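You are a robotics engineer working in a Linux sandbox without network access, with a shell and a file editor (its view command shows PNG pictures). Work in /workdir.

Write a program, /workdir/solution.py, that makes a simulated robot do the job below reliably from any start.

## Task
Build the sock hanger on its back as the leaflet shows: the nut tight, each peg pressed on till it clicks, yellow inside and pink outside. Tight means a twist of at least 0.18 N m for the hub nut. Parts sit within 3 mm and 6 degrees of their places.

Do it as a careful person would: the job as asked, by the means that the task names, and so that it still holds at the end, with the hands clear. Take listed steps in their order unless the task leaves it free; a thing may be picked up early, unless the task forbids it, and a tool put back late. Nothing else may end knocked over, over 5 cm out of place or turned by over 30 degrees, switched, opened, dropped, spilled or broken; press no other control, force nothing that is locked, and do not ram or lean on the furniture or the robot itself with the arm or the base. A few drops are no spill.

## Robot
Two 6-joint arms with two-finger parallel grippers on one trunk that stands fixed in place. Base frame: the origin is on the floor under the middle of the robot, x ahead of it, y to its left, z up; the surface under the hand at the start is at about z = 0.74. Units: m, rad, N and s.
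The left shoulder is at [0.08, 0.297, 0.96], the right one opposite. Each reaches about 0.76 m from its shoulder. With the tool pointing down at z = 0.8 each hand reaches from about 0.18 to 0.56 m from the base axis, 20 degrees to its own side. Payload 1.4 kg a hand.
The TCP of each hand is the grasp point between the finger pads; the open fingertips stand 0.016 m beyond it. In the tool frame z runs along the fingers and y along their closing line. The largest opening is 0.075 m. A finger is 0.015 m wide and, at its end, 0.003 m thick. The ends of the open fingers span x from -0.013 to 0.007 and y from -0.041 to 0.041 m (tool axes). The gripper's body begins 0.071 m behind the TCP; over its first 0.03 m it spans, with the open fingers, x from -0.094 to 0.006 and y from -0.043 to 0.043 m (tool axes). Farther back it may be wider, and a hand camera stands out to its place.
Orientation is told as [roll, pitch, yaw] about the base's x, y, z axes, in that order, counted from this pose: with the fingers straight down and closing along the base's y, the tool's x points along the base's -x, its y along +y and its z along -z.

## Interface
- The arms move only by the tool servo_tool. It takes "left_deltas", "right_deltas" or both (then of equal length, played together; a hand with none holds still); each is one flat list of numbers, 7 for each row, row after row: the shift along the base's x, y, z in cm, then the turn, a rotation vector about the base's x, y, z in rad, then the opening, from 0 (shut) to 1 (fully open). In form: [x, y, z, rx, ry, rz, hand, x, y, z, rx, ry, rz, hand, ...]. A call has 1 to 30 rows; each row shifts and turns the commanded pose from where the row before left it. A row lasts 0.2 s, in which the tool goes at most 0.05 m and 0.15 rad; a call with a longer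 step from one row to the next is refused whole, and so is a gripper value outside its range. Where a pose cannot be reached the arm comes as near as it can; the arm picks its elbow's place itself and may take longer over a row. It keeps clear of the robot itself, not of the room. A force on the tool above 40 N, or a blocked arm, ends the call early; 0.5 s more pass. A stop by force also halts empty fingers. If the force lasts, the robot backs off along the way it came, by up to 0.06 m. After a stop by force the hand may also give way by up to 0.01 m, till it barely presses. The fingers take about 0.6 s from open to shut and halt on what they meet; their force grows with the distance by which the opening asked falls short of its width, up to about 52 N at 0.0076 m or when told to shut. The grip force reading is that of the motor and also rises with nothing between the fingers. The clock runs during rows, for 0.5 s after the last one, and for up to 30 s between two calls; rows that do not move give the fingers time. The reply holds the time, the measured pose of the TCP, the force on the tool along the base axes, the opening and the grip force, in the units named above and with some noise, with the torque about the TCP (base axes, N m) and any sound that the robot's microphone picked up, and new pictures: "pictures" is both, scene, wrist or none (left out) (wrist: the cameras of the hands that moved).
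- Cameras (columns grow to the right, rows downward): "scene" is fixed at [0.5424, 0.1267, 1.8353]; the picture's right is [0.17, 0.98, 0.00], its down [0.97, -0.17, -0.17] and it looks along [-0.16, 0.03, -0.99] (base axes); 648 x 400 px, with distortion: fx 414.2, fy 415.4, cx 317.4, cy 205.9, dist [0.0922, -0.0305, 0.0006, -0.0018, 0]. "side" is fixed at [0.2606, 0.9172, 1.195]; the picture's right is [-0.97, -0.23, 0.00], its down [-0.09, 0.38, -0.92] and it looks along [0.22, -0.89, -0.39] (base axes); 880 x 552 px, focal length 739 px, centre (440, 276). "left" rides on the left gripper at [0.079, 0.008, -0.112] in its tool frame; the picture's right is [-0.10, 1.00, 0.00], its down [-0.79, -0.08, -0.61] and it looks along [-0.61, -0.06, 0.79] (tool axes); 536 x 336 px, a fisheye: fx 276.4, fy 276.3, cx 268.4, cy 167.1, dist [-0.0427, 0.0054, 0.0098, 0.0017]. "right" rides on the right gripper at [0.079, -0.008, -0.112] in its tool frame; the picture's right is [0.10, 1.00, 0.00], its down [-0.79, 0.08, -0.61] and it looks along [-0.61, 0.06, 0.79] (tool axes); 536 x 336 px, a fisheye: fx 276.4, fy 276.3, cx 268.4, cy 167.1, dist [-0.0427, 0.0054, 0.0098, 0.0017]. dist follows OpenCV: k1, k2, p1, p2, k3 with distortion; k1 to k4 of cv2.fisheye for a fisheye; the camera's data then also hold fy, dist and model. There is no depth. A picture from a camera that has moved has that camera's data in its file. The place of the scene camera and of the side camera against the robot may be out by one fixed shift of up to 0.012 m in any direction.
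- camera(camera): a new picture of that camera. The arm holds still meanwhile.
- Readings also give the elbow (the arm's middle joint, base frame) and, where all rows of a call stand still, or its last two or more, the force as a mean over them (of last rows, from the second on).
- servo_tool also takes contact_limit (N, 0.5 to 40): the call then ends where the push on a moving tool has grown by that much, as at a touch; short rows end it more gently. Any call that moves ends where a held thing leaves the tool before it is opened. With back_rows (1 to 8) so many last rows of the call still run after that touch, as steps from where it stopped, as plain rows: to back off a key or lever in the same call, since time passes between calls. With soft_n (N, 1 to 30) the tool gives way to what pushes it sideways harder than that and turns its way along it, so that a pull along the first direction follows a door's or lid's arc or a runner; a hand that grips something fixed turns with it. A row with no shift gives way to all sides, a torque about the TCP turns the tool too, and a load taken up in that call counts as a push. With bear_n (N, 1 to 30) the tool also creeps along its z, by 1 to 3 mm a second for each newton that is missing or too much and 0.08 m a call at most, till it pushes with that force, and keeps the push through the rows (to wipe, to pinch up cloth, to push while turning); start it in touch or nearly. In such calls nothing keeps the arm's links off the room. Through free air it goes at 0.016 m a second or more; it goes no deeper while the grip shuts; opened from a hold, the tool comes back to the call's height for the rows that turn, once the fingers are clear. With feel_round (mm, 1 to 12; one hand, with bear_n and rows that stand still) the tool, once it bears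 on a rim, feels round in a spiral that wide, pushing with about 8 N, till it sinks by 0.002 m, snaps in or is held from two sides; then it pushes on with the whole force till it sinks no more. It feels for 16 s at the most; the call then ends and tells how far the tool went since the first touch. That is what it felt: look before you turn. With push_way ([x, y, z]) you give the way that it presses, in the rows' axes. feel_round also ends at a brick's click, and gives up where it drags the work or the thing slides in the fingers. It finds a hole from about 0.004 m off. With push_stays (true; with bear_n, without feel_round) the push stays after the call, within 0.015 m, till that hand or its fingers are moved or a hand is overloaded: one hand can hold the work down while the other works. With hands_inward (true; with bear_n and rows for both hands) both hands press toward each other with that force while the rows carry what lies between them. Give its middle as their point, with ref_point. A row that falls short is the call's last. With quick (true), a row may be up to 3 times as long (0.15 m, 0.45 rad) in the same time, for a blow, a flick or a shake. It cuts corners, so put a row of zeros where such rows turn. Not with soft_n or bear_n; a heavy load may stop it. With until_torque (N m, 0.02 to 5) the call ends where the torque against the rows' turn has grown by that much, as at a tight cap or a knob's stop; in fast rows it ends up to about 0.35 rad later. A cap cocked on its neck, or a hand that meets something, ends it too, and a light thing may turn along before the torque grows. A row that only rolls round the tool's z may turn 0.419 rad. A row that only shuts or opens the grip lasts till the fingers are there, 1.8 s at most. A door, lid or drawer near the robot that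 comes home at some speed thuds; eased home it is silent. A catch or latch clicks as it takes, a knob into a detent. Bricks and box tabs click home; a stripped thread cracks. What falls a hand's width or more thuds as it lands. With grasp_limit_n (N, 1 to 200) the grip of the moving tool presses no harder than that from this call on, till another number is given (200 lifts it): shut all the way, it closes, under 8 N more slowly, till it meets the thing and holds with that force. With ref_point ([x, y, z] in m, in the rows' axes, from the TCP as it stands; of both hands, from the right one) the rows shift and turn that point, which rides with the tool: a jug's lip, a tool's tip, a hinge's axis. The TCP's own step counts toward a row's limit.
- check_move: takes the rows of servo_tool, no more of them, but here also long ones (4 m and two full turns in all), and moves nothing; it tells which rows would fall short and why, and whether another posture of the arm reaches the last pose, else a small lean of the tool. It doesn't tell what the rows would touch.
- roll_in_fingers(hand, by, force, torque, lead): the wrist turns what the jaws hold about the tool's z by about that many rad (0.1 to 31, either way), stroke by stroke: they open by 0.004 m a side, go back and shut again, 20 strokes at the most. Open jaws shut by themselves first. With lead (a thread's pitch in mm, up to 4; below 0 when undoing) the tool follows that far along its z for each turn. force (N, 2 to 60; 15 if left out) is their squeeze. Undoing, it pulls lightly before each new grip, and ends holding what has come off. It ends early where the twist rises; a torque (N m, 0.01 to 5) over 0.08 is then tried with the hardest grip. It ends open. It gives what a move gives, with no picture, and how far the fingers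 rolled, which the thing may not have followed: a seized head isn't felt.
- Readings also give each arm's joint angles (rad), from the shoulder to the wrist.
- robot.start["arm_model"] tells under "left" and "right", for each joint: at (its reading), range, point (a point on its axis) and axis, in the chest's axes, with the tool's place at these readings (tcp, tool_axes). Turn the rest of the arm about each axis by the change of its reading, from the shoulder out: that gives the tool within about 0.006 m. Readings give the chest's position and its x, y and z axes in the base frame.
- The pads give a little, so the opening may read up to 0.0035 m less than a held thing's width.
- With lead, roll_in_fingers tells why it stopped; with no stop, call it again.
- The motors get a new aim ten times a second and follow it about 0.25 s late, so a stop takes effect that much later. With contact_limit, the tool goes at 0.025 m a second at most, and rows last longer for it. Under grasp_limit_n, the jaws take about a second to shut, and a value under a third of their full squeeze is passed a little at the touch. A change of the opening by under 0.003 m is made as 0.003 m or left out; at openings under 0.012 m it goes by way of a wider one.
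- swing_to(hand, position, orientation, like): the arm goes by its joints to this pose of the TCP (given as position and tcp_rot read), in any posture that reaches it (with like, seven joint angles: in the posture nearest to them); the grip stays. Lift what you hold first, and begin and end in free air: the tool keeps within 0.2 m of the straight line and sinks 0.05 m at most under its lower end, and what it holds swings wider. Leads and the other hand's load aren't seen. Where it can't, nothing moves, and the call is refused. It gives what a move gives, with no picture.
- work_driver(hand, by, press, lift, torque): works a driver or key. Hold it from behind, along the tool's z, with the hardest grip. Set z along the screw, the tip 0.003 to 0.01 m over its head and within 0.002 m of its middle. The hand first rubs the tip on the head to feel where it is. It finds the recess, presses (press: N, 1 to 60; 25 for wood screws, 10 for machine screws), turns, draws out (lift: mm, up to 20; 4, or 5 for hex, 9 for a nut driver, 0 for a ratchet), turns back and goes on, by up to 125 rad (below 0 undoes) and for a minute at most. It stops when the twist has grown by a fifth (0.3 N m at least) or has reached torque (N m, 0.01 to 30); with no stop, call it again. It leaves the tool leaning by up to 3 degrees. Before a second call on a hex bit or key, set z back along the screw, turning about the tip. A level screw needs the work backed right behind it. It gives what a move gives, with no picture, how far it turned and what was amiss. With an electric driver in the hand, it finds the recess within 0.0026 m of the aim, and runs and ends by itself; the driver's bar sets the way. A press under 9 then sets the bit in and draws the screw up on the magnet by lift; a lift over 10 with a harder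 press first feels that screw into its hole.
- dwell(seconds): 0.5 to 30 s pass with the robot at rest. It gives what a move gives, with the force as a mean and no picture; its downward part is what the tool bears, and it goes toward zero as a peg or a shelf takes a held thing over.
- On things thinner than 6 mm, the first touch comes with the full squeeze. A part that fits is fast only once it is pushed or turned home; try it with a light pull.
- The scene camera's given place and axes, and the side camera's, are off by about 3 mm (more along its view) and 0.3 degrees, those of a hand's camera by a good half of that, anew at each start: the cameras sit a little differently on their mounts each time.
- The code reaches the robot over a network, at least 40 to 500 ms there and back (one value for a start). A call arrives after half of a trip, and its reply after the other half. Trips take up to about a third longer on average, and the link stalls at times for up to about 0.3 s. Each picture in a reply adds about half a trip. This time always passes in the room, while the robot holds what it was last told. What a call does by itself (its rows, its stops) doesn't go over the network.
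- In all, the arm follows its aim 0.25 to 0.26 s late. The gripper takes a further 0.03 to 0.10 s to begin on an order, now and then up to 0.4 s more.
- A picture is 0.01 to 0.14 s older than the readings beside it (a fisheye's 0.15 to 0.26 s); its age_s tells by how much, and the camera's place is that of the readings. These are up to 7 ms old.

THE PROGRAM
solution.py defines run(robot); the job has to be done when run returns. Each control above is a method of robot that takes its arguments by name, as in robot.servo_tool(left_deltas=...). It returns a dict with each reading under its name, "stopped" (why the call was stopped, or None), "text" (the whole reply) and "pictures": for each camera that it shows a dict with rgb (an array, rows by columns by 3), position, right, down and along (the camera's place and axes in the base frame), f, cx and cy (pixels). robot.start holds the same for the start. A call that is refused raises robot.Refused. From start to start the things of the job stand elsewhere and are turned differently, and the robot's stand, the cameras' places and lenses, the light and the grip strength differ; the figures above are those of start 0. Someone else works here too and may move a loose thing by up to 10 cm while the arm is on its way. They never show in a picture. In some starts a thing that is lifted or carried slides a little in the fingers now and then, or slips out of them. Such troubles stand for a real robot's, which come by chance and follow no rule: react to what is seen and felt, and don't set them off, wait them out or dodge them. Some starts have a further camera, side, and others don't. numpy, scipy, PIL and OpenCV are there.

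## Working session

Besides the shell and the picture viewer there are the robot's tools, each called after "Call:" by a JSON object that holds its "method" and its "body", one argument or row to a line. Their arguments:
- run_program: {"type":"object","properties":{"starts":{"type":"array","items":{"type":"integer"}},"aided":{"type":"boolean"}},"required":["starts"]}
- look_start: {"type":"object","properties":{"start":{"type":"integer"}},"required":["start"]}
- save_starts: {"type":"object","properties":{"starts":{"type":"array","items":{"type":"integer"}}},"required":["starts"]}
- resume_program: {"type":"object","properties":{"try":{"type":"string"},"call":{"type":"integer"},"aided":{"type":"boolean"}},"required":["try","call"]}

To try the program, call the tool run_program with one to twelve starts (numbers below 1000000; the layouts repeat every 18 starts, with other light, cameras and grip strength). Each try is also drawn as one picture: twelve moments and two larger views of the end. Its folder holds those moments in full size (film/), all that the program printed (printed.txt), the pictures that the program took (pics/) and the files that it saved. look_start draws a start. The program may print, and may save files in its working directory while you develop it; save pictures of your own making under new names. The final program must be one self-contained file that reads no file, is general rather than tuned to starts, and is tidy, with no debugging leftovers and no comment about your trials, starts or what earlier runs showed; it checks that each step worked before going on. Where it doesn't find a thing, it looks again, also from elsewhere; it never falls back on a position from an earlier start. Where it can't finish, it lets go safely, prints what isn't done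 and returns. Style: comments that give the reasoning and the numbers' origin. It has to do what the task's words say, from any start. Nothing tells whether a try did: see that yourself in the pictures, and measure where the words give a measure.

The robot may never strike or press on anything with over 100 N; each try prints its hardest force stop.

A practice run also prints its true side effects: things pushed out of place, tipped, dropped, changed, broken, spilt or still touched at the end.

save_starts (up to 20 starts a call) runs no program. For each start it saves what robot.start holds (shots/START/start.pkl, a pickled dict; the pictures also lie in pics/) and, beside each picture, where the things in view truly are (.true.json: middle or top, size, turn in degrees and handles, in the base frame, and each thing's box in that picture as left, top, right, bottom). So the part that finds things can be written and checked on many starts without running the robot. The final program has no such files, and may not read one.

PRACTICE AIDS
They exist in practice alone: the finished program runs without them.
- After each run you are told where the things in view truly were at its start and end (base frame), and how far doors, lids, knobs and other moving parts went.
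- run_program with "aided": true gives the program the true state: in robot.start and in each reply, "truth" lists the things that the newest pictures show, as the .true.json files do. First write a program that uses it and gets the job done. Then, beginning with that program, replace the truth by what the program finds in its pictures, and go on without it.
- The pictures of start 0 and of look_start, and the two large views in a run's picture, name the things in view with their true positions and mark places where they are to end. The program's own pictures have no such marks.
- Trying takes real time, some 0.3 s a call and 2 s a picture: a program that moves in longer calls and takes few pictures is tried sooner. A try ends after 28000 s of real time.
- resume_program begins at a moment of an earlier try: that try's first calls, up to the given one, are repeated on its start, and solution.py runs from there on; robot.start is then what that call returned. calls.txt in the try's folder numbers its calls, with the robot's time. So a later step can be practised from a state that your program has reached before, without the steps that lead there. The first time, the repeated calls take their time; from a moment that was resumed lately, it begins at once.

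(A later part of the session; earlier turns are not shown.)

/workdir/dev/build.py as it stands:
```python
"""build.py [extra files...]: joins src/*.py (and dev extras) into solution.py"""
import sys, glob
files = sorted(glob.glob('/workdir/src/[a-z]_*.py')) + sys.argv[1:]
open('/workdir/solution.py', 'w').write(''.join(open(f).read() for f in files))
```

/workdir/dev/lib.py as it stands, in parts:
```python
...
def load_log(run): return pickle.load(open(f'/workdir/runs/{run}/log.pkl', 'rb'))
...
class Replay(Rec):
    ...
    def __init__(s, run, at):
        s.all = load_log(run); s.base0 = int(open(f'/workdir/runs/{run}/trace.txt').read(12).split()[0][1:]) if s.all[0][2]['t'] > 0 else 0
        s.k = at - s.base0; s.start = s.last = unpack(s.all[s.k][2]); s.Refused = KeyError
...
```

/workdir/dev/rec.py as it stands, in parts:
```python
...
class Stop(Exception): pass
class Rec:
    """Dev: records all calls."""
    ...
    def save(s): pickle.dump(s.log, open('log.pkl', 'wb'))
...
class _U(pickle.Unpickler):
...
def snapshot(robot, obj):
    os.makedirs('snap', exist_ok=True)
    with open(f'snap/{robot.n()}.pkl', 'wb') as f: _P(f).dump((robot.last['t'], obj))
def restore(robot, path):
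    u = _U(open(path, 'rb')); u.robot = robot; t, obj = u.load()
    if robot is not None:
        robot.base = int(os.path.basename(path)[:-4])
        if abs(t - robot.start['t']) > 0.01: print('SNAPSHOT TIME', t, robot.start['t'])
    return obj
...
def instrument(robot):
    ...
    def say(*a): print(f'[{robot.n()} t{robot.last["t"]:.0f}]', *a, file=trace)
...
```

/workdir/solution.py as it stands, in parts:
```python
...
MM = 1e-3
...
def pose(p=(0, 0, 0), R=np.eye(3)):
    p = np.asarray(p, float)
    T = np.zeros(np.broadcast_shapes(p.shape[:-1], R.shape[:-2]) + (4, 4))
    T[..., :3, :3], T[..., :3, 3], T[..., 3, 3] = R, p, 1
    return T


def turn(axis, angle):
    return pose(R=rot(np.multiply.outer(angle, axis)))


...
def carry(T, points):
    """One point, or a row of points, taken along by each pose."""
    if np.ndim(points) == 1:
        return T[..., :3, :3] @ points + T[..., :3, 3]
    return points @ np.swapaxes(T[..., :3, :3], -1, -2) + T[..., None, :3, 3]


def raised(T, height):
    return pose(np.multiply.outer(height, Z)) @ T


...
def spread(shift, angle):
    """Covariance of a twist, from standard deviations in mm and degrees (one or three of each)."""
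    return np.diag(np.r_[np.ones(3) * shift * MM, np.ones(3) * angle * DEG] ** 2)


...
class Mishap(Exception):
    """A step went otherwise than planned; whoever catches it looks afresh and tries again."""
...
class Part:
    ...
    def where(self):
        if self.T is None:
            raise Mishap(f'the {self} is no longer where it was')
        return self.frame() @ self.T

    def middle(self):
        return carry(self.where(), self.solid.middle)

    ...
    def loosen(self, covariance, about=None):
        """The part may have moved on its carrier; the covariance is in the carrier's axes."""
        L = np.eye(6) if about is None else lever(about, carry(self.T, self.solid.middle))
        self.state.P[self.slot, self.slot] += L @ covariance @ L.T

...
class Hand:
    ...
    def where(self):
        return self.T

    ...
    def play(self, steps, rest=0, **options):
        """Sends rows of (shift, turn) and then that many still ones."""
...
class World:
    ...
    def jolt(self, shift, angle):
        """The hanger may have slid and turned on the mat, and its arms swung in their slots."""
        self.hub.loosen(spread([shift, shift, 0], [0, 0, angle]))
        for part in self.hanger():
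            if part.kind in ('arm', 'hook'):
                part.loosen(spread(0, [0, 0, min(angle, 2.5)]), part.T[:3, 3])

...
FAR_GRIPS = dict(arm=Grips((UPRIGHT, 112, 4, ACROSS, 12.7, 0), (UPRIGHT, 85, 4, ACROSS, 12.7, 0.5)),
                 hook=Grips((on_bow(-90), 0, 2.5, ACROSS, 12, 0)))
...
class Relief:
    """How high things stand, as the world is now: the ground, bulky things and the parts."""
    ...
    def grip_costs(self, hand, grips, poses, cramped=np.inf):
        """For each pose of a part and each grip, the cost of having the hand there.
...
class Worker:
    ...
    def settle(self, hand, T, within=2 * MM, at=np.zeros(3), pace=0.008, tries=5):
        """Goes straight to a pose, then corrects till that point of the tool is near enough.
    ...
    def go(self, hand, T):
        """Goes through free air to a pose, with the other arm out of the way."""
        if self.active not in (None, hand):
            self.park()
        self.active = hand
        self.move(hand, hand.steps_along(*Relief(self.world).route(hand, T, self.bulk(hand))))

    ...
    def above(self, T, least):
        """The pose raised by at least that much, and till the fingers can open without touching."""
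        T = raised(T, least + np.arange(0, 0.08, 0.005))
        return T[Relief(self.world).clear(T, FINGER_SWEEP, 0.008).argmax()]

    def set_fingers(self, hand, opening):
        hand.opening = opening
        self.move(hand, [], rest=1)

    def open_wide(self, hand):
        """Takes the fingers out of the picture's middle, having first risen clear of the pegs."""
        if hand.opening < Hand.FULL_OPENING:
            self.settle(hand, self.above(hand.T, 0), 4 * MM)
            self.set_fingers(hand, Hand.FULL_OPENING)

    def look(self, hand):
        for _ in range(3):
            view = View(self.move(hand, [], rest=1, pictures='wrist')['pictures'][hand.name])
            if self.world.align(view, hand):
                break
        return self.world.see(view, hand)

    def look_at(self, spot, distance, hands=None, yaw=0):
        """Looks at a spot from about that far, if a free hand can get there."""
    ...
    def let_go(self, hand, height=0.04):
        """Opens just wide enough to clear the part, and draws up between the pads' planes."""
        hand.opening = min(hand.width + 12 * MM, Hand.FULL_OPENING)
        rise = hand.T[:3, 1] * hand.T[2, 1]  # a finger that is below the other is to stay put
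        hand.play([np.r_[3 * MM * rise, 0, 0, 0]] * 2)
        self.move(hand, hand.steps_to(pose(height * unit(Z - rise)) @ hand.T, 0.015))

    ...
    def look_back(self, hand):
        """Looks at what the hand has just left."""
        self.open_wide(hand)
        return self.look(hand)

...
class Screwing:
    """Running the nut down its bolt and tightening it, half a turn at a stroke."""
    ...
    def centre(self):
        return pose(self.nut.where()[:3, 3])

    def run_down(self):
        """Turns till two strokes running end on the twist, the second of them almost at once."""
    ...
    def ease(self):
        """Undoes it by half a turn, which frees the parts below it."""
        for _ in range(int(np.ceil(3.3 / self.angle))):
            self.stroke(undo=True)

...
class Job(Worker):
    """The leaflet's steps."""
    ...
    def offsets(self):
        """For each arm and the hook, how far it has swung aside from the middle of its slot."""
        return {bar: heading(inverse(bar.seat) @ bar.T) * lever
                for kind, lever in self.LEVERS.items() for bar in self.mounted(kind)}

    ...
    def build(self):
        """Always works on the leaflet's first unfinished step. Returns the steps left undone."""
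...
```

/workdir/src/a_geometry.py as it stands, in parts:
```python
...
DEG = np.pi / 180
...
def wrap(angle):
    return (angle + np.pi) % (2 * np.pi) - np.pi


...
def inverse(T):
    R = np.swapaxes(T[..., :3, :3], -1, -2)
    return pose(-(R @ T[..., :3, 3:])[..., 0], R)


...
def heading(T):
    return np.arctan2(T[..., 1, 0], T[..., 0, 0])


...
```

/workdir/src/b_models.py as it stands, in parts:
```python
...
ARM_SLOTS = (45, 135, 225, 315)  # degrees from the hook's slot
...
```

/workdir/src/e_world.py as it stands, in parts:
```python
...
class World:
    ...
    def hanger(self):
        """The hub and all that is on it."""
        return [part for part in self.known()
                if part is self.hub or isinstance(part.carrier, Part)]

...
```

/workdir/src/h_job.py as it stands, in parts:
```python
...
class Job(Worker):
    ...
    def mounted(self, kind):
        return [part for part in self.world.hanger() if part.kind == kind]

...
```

View /workdir/v/m1.png

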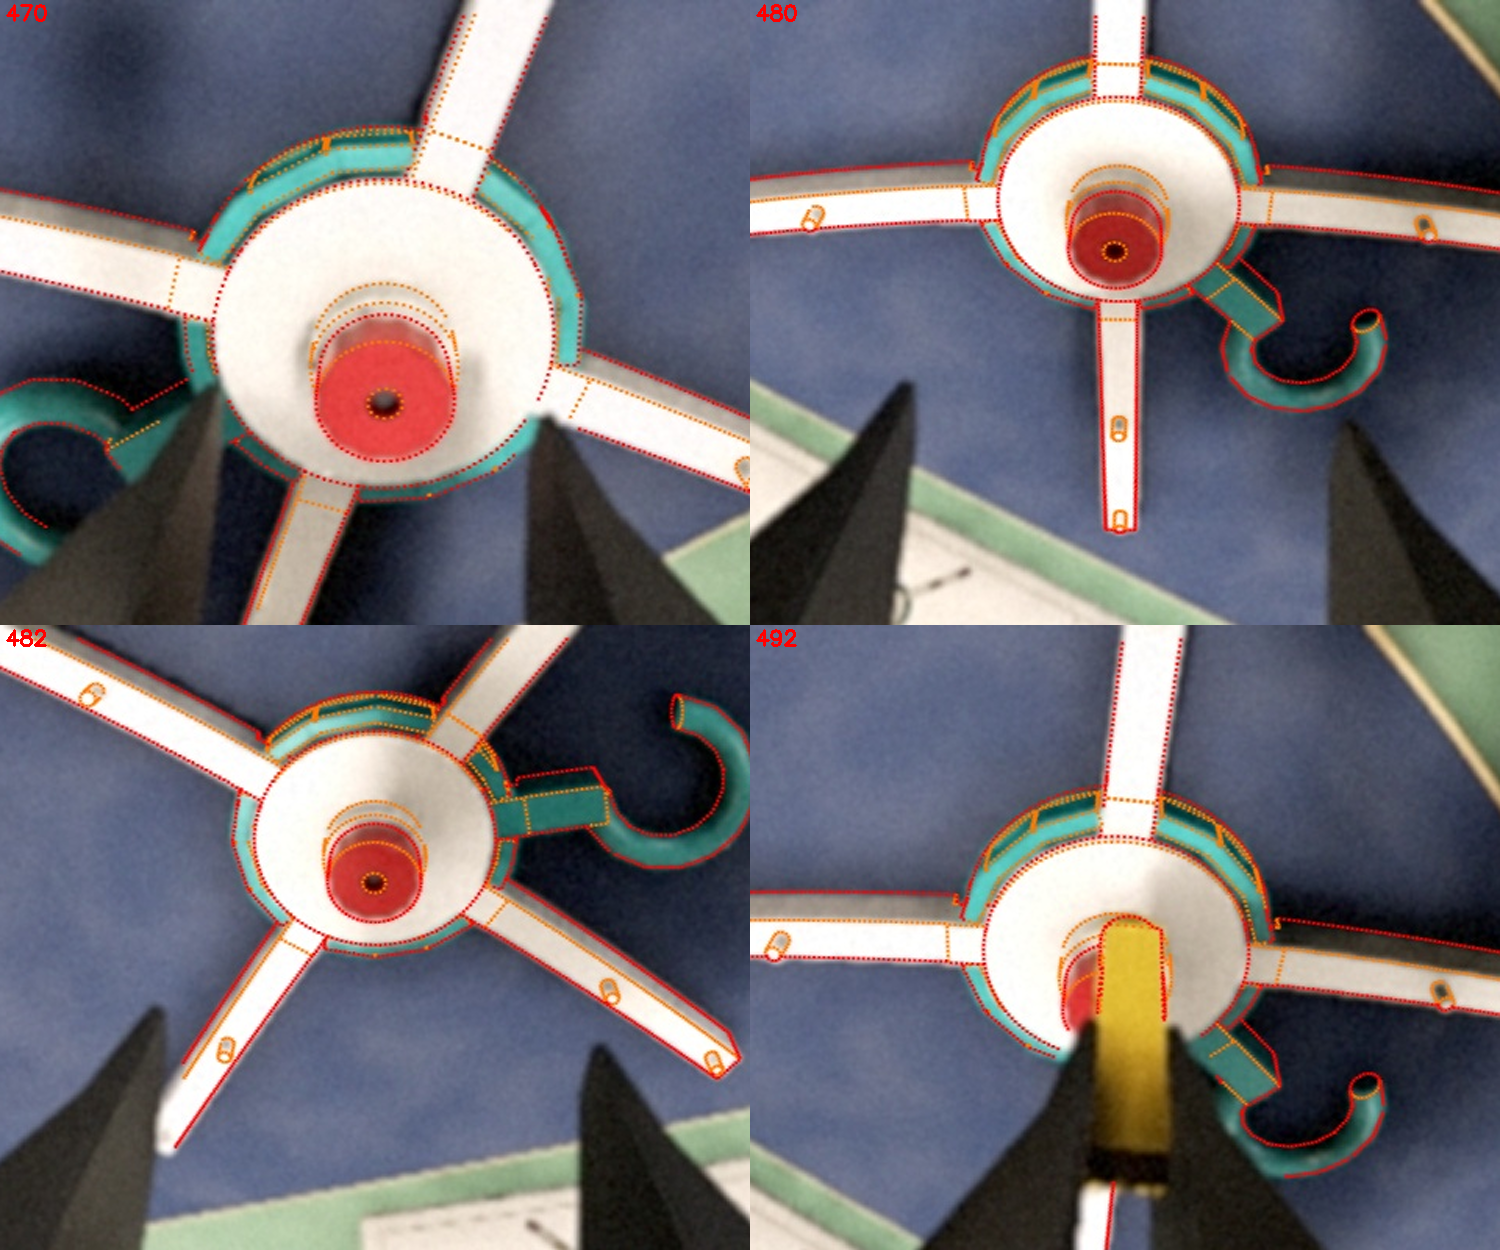

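```bash
cd /workdir/dev; cat > z.py <<'EOF'
from lib import *
import os, re
np.set_printoptions(precision=1, suppress=True, linewidth=200, sign=' ')
for d in sorted(glob.glob('/workdir/runs/03[56]_start*')):
    snaps = sorted(os.listdir(d + '/snap'), key=lambda f: int(f[:-4])); out = []
    for f in snaps:
        job = restore(None, d + '/snap/' + f); n = len(job.world.hanger())
        if n in (6, 7, 8) and not job.corrections and not job.tight:
            out.append(f'{n}:{np.array([heading(inverse(p.seat) @ p.T) / DEG for p in job.mounted("arm")])} h{heading(job.hub.T) / DEG:.1f}')
    st = [l for l in open(d + '/trace.txt') if ' stroke ' in l]
    means = [('U' if ' True ' in l else '') + ('T' if re.search(r'False \-?\d', l) else '') + '%.1f' % np.mean(eval(l[l.rindex('['):])[:4]) for l in st]
    print(d[-3:], *out[-3:]); print('     ', st[0].split()[3:7], *means)
EOF
python z.py
```

```text
144 6:[ 0.4 -0.3  1.   0. ] h0.0 7:[ 0.7 -0.5  0.6 -0.1] h0.2 8:[ 1.1 -0.6  1.5  0.1] h-0.1
      ['left', '3.5', 'lean', '9'] 0.5 0.6 0.7 0.7 0.6 1.0 1.1 1.6 1.2 1.6 1.7 T1.6 T1.7 U1.4 T0.2 T-0.1
145 7:[-0.3 -0.   0.7  0.3] h89.7 7:[-0.4  0.   0.4  0.2] h89.7 8:[ 0.1  0.3  0.6  0.1] h89.5
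      ['right', '3.5', 'lean', '9'] 0.2 0.2 0.6 0.9 1.5 1.6 1.5 1.9 2.2 2.0 1.7 T1.6 T2.0 U1.9 -0.6 T-0.6 T-0.4
146 6:[-0.   0.3  0.2 -0.4] h-90.0 7:[-0.   0.2  0.6 -0.3] h-90.1 8:[ 0.4  1.1  0.7  0.2] h-90.7
      ['left', '3.5', 'lean', '0'] 0.8 1.1 1.2 1.6 2.2 2.9 2.9 3.1 2.9 2.8 2.7 T2.4 T3.5 U3.0 T-0.8 T-0.4
147 6:[ 0.3  1.1 -0.2  0.4] h-0.1 7:[-0.4  1.  -0.7  1.2] h-0.3 8:[-0.8  0.9 -0.8  0.7] h0.0
      ['left', '3.5', 'lean', '0'] 0.1 0.4 0.8 1.4 1.7 2.0 2.0 1.8 2.0 2.0 T2.3 T2.0 T1.8 U1.5 T-0.6 T-0.3
148 7:[ 0.4  1.7  1.1  0.8] h-0.2 7:[ 0.4  1.7  1.1  0.8] h-0.2 8:[ 0.   1.8  1.   0.7] h-0.3
      ['left', '3.5', 'lean', '9'] 1.0 1.0 1.1 1.5 2.2 2.5 2.6 2.6 2.8 2.3 2.7 T2.2 T2.8 U2.1 0.1 T-0.1 T0.4
149 6:[-0.5  0.4  0.9  0.4] h-0.3 7:[ 0.4  1.   1.4  1.9] h-1.0 8:[ 0.4  1.2  1.4  1.7] h-1.1
      ['left', '3.5', 'lean', '9'] 1.1 1.1 1.8 1.8 2.0 2.3 2.8 2.9 3.0 2.9 2.8 T2.4 T2.8 U3.0 T-0.5 T-0.4 U-0.7 T-0.0 T0.1
150 6:[ 0.9  0.5  1.   0.3] h89.6 7:[ 0.9  0.8  1.2  0.7] h89.5 8:[ 1.1  0.7  0.7  1. ] h89.5
      ['right', '3.5', 'lean', '0'] 0.9 1.2 1.5 1.8 1.4 1.8 2.0 2.1 T2.1 2.2 T1.8 T3.0 T4.2 T2.6 U2.3 T-1.2 T-0.6
151 7:[-0.1  0.7  1.4 -1.2] h-179.9 7:[ 0.5  0.9  1.4 -1.2] h-179.9 8:[ 0.3  0.9  1.7 -1. ] h-180.0
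      ['right', '3.5', 'lean', '0'] 0.3 0.1 0.3 0.8 0.8 1.0 0.7 0.8 0.8 0.6 0.4 T0.6 T0.8 U0.9 -0.4 T-0.8 T-0.5
152 7:[-0.6  0.2  0.5 -2.2] h1.2 7:[-0.6  0.2  0.5 -2.2] h1.2 8:[-1.   0.9  0.5 -2.1] h1.2
      ['right', '3.5', 'lean', '9'] -0.4 -0.2 0.2 0.8 1.0 1.0 1.0 1.2 1.1 1.6 1.5 T1.7 T1.9 U2.2 T0.2 T0.6
153 7:[ 1.3 -1.2  1.4 -0.8] h89.3 7:[ 1.2 -1.2  1.2 -0.7] h89.3 8:[ 1.9 -0.5  1.5 -0.3] h88.6
      ['right', '3.5', 'lean', '0'] 0.9 1.6 2.4 2.9 3.1 3.4 3.5 3.5 3.3 3.2 3.1 T2.4 T3.0 U2.5 T-0.6 T-0.2 U0.1 T0.0 T0.0
154 7:[ 0.3 -0.2  0.2  0.5] h-179.6 7:[ 0.4 -0.2  0.2  0.1] h-179.6 8:[ 0.9  0.3  0.8  0.5] h-179.9
      ['left', '3.5', 'lean', '0'] 0.7 0.9 0.9 1.1 1.2 1.6 1.9 1.6 1.8 1.9 T2.0 T2.2 U2.4 T-0.7 T-0.8
155 6:[-3.2 -0.6  1.  -0.5] h-89.3 7:[-3.1 -0.9  0.4 -1. ] h-89.2 8:[-3.  -0.6  0.6 -1.2] h-89.2
      ['right', '3.5', 'lean', '9'] -1.0 -0.8 -0.5 -0.3 0.1 0.5 1.1 1.1 1.2 1.5 1.6 T1.5 T1.8 U1.9 -0.9 T-0.9 T-0.4
156 7:[ 0.4  1.2  0.5  0.6] h-89.8 7:[ 0.4  1.2  0.5  0.6] h-89.8 8:[ 0.9  1.9  0.4  1. ] h-90.1
      ['right', '3.5', 'lean', '9'] 1.0 0.8 1.3 1.8 2.4 2.8 2.5 2.8 2.9 2.9 2.8 T2.4 T2.7 U2.6 T-0.8 T-0.6
157 6:[-0.  -0.9  0.6  0.8] h89.6 7:[-0.2 -0.8  0.6 -0.2] h89.5 8:[-0.3 -0.7  0.5 -0.1] h89.4
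      ['right', '3.5', 'lean', '0'] -0.1 0.2 1.1 1.8 1.4 2.0 2.4 2.5 2.9 3.3 1.5 T1.1 T1.4
158 6:[ 0.6  1.   0.5  1.1] h89.7 7:[ 0.5  1.1  0.5  0.9] h89.8 8:[ 0.5  0.8  0.2  0.7] h89.9
      ['right', '3.5', 'lean', '0'] 0.6 0.7 1.6 1.8 2.6 2.6 3.2 3.9 3.8 3.6 2.8 T2.1 T2.5 U2.8 T-1.2 T-0.6 U-0.9 T0.0 T0.2
159 6:[-0.4 -0.6 -0.  -0.1] h90.7 7:[ 0.2  0.3  0.4  0.3] h90.1 8:[ 0.3 -0.3  0.4 -0.1] h90.3
      ['right', '3.5', 'lean', '0'] 0.1 0.3 1.2 2.3 2.6 2.5 2.9 2.7 3.0 2.9 2.8 T2.0 T2.8 U2.5 T-1.8 T-1.9 U-2.0 T0.1 T1.0 U1.2 -0.3 T-0.2 T-0.1
160 6:[-0.1  0.8  0.3  0.9] h-0.6 7:[-0.1  0.4  0.2  1. ] h-0.5 8:[ 0.2  1.   0.5  1.2] h-0.7
      ['left', '3.5', 'lean', '0'] 0.7 0.8 1.1 1.4 2.0 2.7 2.9 2.9 3.0 3.3 3.1 T2.8 T3.2 U2.9 T-1.3 T-0.8 U-0.8 T-0.2 T0.1 U0.1 T-0.2 T-0.4
161 6:[ 0.3  0.1  1.3  0. ] h90.3 7:[ 0.2  0.4  1.3 -0.1] h90.1 8:[ 0.6  0.2  1.4  0.2] h90.0
      ['right', '3.5', 'lean', '9'] 0.6 0.9 1.1 1.2 1.7 1.7 1.8 1.9 1.9 1.4 1.7 T1.5 T2.0 U1.4 T-0.4 T-0.2 U-0.6 T-0.5 T-0.2
162 6:[ 0.3  0.9  0.6  0.2] h-0.5 7:[ 0.2  0.8  1.1  0.2] h-0.5 8:[-0.1  1.2  1.  -0.1] h-0.4
      ['left', '3.5', 'lean', '9'] 0.6 0.9 1.2 1.5 1.7 2.0 2.2 2.4 2.2 2.1 2.1 T2.0 T2.1 U1.6 T0.2 T0.4
163 7:[-1.   0.4  0.2 -0.1] h90.4 7:[-0.9  0.4 -0.2 -0. ] h90.3 8:[-0.5  0.7  0.2 -0.2] h90.3
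      ['right', '3.5', 'lean', '9'] -0.2 -0.4 -0.6 -0.3 0.0 -0.1 0.2 0.5 0.5 0.7 0.8 T0.8 T1.0 U0.5 -0.3 T-0.5 T-0.1
164 6:[ 0.6  1.1  0.2  0.1] h-91.1 7:[ 0.3  0.8  0.3  0. ] h-91.0 8:[ 0.3  1.3  0.9  0.2] h-91.3
      ['left', '3.5', 'lean', '0'] 1.0 1.5 2.1 2.0 2.0 2.2 2.6 2.6 2.2 2.1 2.4 T2.4 T2.9 U2.3 T-0.6 T-0.1
165 7:[-0.3 -0.  -0.4 -0.3] h0.4 7:[-0.3 -0.  -0.4 -0.2] h0.4 8:[ 0.3  0.5 -0.1  0.2] h-0.0
      ['left', '3.5', 'lean', '0'] 0.1 0.5 1.0 1.4 1.9 2.1 2.5 3.0 2.9 2.9 2.9 T2.8 T3.1 U2.8 T-0.1 T0.3
166 7:[ 0.9  0.3  0.9  1.2] h-1.0 7:[ 0.9  0.2  1.   0.9] h-0.9 8:[ 1.5  0.2  1.6  1.2] h-1.4
      ['left', '3.5', 'lean', '9'] 1.2 1.3 1.2 2.0 2.0 2.1 2.2 2.3 2.4 2.8 2.7 T2.5 T2.8 U2.6 -0.3 T-0.2 T0.2 U-0.4 T-0.7 T0.0
167 6:[ 0.6 -0.2  0.   0.6] h0.3 7:[ 0.7  0.2  0.5  1.2] h0.0 8:[ 0.8  0.2  0.8  1.1] h-0.1
      ['left', '3.5', 'lean', '9'] 0.8 0.9 1.9 2.3 2.6 2.8 3.2 3.6 3.2 3.6 3.6 T3.4 T4.0 U3.2 T-0.8 T-0.6
```

```bash
cd /workdir/dev; ls exp_rigid.py 2>/dev/null; cp -r ../src /tmp/src_037; cat > exp_rigid.py <<'EOF'

def straighten2(self, bar):
    grips, relief = FAR_GRIPS[bar.kind], Relief(self.world, bar)
    costs = np.array([relief.grip_costs(hand, grips, bar.where()) + grips.cost for hand in self.hands])
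    if not np.isfinite(costs.min()):
        return
    k, number = np.unravel_index(costs.argmin(), costs.shape)
    hand, grip, width = self.hands[k], grips.T[number], grips.width[number]
    self.open_wide(hand)
    self.go(hand, self.above(bar.where() @ grip, 0.03))
    self.look(hand)
    side, place = np.sign(self.offsets()[bar]), self.hub.where() @ bar.seat
    T = place @ pose(-2.5 * MM * side * Y) @ grip
    self.set_fingers(hand, width + 0.028)
    self.settle(hand, raised(T, 0.018), 2 * MM)
    self.settle(hand, T, 1.2 * MM)
    pad = np.array([0, 0, 8 * MM])
    past = -side * (carry(inverse(place) @ hand.T, pad) - carry(grip, pad))[1]
    self.set_fingers(hand, width + 2 * max(past, 0.5 * MM))
    SAY('  push', hand.name, f'side {side} past {past / MM:.2f} asked {hand.opening / MM:.2f} got {hand.width / MM:.2f} x {grip[0, 3] / MM:.0f} dir {grip[1, 1]:.0f} then past {-side * (carry(inverse(place) @ hand.T, pad) - carry(grip, pad))[1] / MM:.2f}')
    self.let_go(hand)
    bar.T = bar.T @ turn(Z, heading(inverse(bar.T) @ bar.seat) * 0.8)
    bar.loosen(spread(0, [0, 0, 1.5]), bar.T[:3, 3])
    self.world.jolt(0.5, 0.3)
    self.look_back(hand)

def run(robot):
    global SAY
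    robot = Rec(robot); SAY = say = instrument(robot)
    mi = Mishap.__init__
    Mishap.__init__ = lambda s, *a: (say('MISHAP', *a), mi(s, *a))[1]
    def off(s): return np.array([v / MM for v in s.offsets().values()])
    def mark(s, name): snapshot(robot, s); say('MARK', name, off(s), f'hub {heading(s.hub.T) / DEG:.2f}')
    def tighten(s):
        nut = s.mounted('nut')[0]; screwing = Screwing(s, nut)
        mark(s, 'nut on')
        screwing.run_down(); mark(s, 'down')
        screwing.ease(); mark(s, 'eased')
        for yaw in (0.8, -0.8): s.look_at(s.hub.middle(), 0.18, yaw=yaw)
        for yaw in (-0.8, 0.8): s.look_at(s.hub.middle(), 0.26, yaw=yaw)
        mark(s, 'gauged')
        for rnd in range(2):
            for bar in s.offsets():
                if abs(s.offsets()[bar]) > (0.8, 1.2)[rnd] * MM:
                    a = s.offsets()[bar]; straighten2(s, bar); say(f'straighten {bar} {a / MM:.1f} -> {s.offsets()[bar] / MM:.1f}')
            for yaw in (-0.8, 0.8): s.look_at(s.hub.middle(), 0.22, yaw=yaw)
            mark(s, f'round {rnd}')
        screwing.run_down(); mark(s, 'tight')
        for hand in sorted(s.hands, key=lambda h: h is not s.active):
            for d, yaws in ((0.17, (-0.8, -0.4, 0, 0.4, 0.8)), (0.25, (0.8, 0, -0.8))):
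                for yaw in yaws:
                    s.look_at(s.hub.middle(), d, [hand], yaw); say('   view', hand.name, d, yaw, off(s))
        mark(s, 'viewed')
        hand = screwing.hand; hand.opening = 0.055; grip = screwing.grip
        s.go(hand, raised(screwing.centre() @ grip, 0.018)); s.look(hand)
        s.settle(hand, screwing.centre() @ grip, MM); s.set_fingers(hand, 0)
        mark(s, 'dither')
        for k in range(20):
            hand.play([[0.0004 * np.cos(k / 3), 0.0004 * np.sin(k / 3), 0, 0, 0, -0.618 * DEG]], pictures='wrist')
        s.let_go(hand); raise Stop('done')
    Job.tighten = tighten
    try: Job(robot).build()
    except Stop: pass
    except Exception: print(traceback.format_exc()[-600:])
    finally: robot.save()
EOF
python build.py rec.py exp_rigid.py; cd ..; python -m py_compile solution.py && echo ok
```

```text
ok
```

Call:
{"method": "run_program", "body": {
  "starts": [150],
  "aided": true
}}

```text
start 150: the program ran to its end; ended at 1053 s after 537 calls; force stops 0; side effects: none; picture: runs/038_start150/film.png
truly, at the start (base frame, m): hanger hub middle [0.459, -0.022, 0.766], turned 50.0 degrees; hanger arm middle [0.334, 0.277, 0.759], turned 21.0 degrees; hanger arm middle [0.374, 0.225, 0.759], turned 0.0 degrees; hanger arm middle [0.305, -0.144, 0.759], turned 172.0 degrees; hanger arm middle [0.286, 0.14, 0.759], turned 165.0 degrees; hanger hook middle [0.505, -0.195, 0.755], turned -90.0 degrees; clamp disc middle [0.505, 0.265, 0.753], turned -90.0 degrees; hub nut middle [0.539, 0.421, 0.754], turned 176.0 degrees; yellow hanger peg middle [0.37, 0.335, 0.78], turned -90.0 degrees; yellow hanger peg middle [0.43, 0.395, 0.78], turned -90.0 degrees; yellow hanger peg middle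 [0.37, -0.235, 0.78], turned -90.0 degrees; yellow hanger peg middle [0.43, -0.295, 0.78], turned -90.0 degrees; pink hanger peg middle [0.43, 0.335, 0.78], turned -90.0 degrees; pink hanger peg middle [0.37, 0.395, 0.78], turned -90.0 degrees; pink hanger peg middle [0.43, -0.235, 0.78], turned -90.0 degrees; pink hanger peg middle [0.37, -0.295, 0.78], turned -90.0 degrees
truly, at the end (base frame, m): hanger hub middle [0.394, 0.002, 0.767], turned -5.0 degrees; hanger arm middle [0.464, 0.06, 0.759], turned 39.0 degrees; hanger arm middle [0.324, -0.057, 0.759], turned -140.0 degrees; hanger arm middle [0.335, 0.072, 0.759], turned 130.0 degrees; hanger arm middle [0.452, -0.068, 0.759], turned -51.0 degrees; hanger hook middle [0.399, 0.074, 0.755], turned 87.0 degrees; clamp disc middle [0.394, 0.002, 0.769], turned -146.0 degrees; hub nut middle [0.394, 0.002, 0.783], turned -143.0 degrees; yellow hanger peg middle [0.37, 0.335, 0.78], turned -90.0 degrees; yellow hanger peg middle [0.43, 0.395, 0.78], turned -90.0 degrees; yellow hanger peg middle [0.37, -0.235, 0.78], turned -90.0 degrees; yellow hanger peg middle [0.43, -0.295, 0.78], turned -90.0 degrees; pink hanger peg middle [0.43, 0.335, 0.78], turned -90.0 degrees; pink hanger peg middle [0.37, 0.395, 0.78], turned -90.0 degrees; pink hanger peg middle [0.43, -0.235, 0.78], turned -90.0 degrees; pink hanger peg middle [0.37, -0.295, 0.78], turned -90.0 degrees
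Trying again, since the white arm slipped out.
```

```bash
cd /workdir/dev; grep -E "MARK|straighten|push|view" ../runs/038_start150/trace.txt | cut -c1-150; cat > t_rigid.py <<'EOF'
from lib import *
def true_offsets(run):
    """Mean over the dithered readings: per bar (slot angle), swing in deg and sideways play in mm."""
    log = load_log(run); n0 = [int(l.split()[0][1:]) for l in open(f'/workdir/runs/{run}/trace.txt') if 'MARK tight' in l][-1]
    rows, last = defaultdict(list), None
    for n, kw, r in log[n0:]:
        ts = r.get('truth', []); ts = ts['things'] if isinstance(ts, dict) else ts
        hub = [t for t in ts if t['name'] == 'hanger hub']
        if not r.get('pictures') or not hub: continue
        c, a = complex(*hub[0]['centre'][:2]) * 1000, hub[0]['yaw'] + 90
        key = tuple((t['yaw'], *t['centre']) for t in ts if t['name'] in ('hanger hub', 'hub nut'))
        for t in ts:
            if t['name'] in ('hanger arm', 'hanger hook'):
                slot = min((0, *ARM_SLOTS), key=lambda s: abs(wrap((t['yaw'] - a - s) * DEG)))
                z = (complex(*t['centre'][:2]) * 1000 - c) * np.exp(-1j * (a + slot) * DEG)
                row = (wrap((t['yaw'] - a - slot) * DEG) / DEG, z.imag, z.real, a, c.real, c.imag)
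                if not rows[slot] or rows[slot][-1] != row: rows[slot].append(row)
    return {s: (np.mean(v, 0)[:3], len(v)) for s, v in sorted(rows.items())}
if __name__ == '__main__':
    for run in sys.argv[1:]:
        for s, (v, n) in true_offsets(run).items(): print(run, s, n, 'swing %.2f aside %.2f along %.2f' % tuple(v), 'play %.2f pink %.2f' % (v[1] - 64.2 * v[0] * DEG, v[1] + 60.1 * v[0] * DEG))
        f = sorted(glob.glob(f'/workdir/runs/{run}/snap/*'), key=lambda f: int(f.split('/')[-1][:-4]))[-1]; job = restore(None, f)
        for b, v in job.offsets().items(): d = inverse(b.seat) @ b.T; print(round(heading(b.seat) / DEG) % 360, f'swing {heading(d) / DEG:.2f} play {d[1, 3] / MM:.2f} along {d[0, 3] / MM:.2f} off {v / MM:.2f}')
EOF
python t_rigid.py 038_start150
```

```text
[264 t493] MARK nut on [-2.89 -2.8  -2.21 -3.22 -0.5 ] hub 90.97
[387 t778] MARK down [ 2.44  2.39  5.51 -0.53  0.96] hub 89.27
[398 t801] MARK eased [ 2.74  3.61  6.89 -0.54  1.11] hub 91.19
[408 t822] MARK gauged [ 1.7   1.71  4.09 -0.03  0.9 ] hub 92.53
[415 t838]   push left side 1.0 past 2.34 asked 17.38 got 17.10 x 110 dir 1 then past 2.23
[419 t843] straighten white arm 1.7 -> -0.7
[426 t859]   push right side 1.0 past 2.85 asked 18.39 got 18.00 x 112 dir -1 then past 2.60
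[430 t863] straighten white arm 1.7 -> -0.2
[437 t875]   push right side 1.0 past 1.82 asked 16.34 got 16.80 x 107 dir 1 then past 1.16
[441 t879] straighten white arm 4.1 -> -0.6
[445 t887] MARK round 0 [-0.65 -0.17 -0.65 -0.11  0.72] hub 92.59
[449 t898] MARK round 1 [-0.76 -0.28 -0.82 -0.18  0.66] hub 92.66
[474 t948] MARK tight [-0.25  0.8   0.71  0.15  2.09] hub 92.52
[478 t958]    view right 0.17 -0.8 [0.41 1.99 1.04 0.02 2.42]
[480 t961]    view right 0.17 -0.4 [-0.01  1.51  0.56 -0.1   2.  ]
[482 t964]    view right 0.17 0 [-0.3   1.21  0.35 -0.12  2.01]
[484 t967]    view right 0.17 0.4 [-0.44  1.09  0.21  0.23  2.07]
[486 t970]    view right 0.17 0.8 [-0.62  0.95  0.11  0.17  2.04]
[488 t973]    view right 0.25 0.8 [-0.56  0.98  0.17  0.28  2.08]
[490 t976]    view right 0.25 0 [-0.56  1.    0.19  0.29  2.07]
[492 t980]    view right 0.25 -0.8 [-0.52  1.03  0.23  0.32  2.05]
[495 t992]    view left 0.17 -0.8 [-0.64  1.    0.1   0.23  2.  ]
[497 t994]    view left 0.17 -0.4 [-0.73  0.92  0.01  0.13  1.92]
[499 t998]    view left 0.17 0 [-0.72  0.9   0.02  0.14  1.93]
[501 t1000]    view left 0.17 0.4 [-0.73  0.9   0.01  0.18  1.99]
[503 t1004]    view left 0.17 0.8 [-0.72  0.9   0.01  0.21  2.05]
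[505 t1007]    view left 0.25 0.8 [-0.71  0.92  0.04  0.24  2.07]
[507 t1010]    view left 0.25 0 [-0.7   0.92  0.05  0.26  2.05]
[509 t1014]    view left 0.25 -0.8 [-0.67  0.98  0.07  0.27  2.06]
[509 t1014] MARK viewed [-0.67  0.98  0.07  0.27  2.06] hub 96.25
[515 t1031] MARK dither [-0.72  0.91  0.04  0.2   2.04] hub 96.26
038_start150 0 21 swing 2.43 aside 1.71 along 71.94 play -1.01 pink 4.26
038_start150 45 21 swing 0.62 aside 0.12 along 91.56 play -0.57 pink 0.77
038_start150 135 20 swing 0.65 aside 0.69 along 91.01 play -0.04 pink 1.37
038_start150 225 20 swing -0.20 aside 0.37 along 91.20 play 0.59 pink 0.16
038_start150 315 20 swing -0.30 aside 0.19 along 91.45 play 0.52 pink -0.13
315 swing -0.33 play 0.08 along 0.00 off -0.72
135 swing 0.42 play 0.42 along 0.11 off 0.91
225 swing 0.02 play -0.04 along 0.25 off 0.04
45 swing 0.09 play 0.23 along 0.15 off 0.20
0 swing 1.76 play 0.07 along 0.09 off 2.04
```

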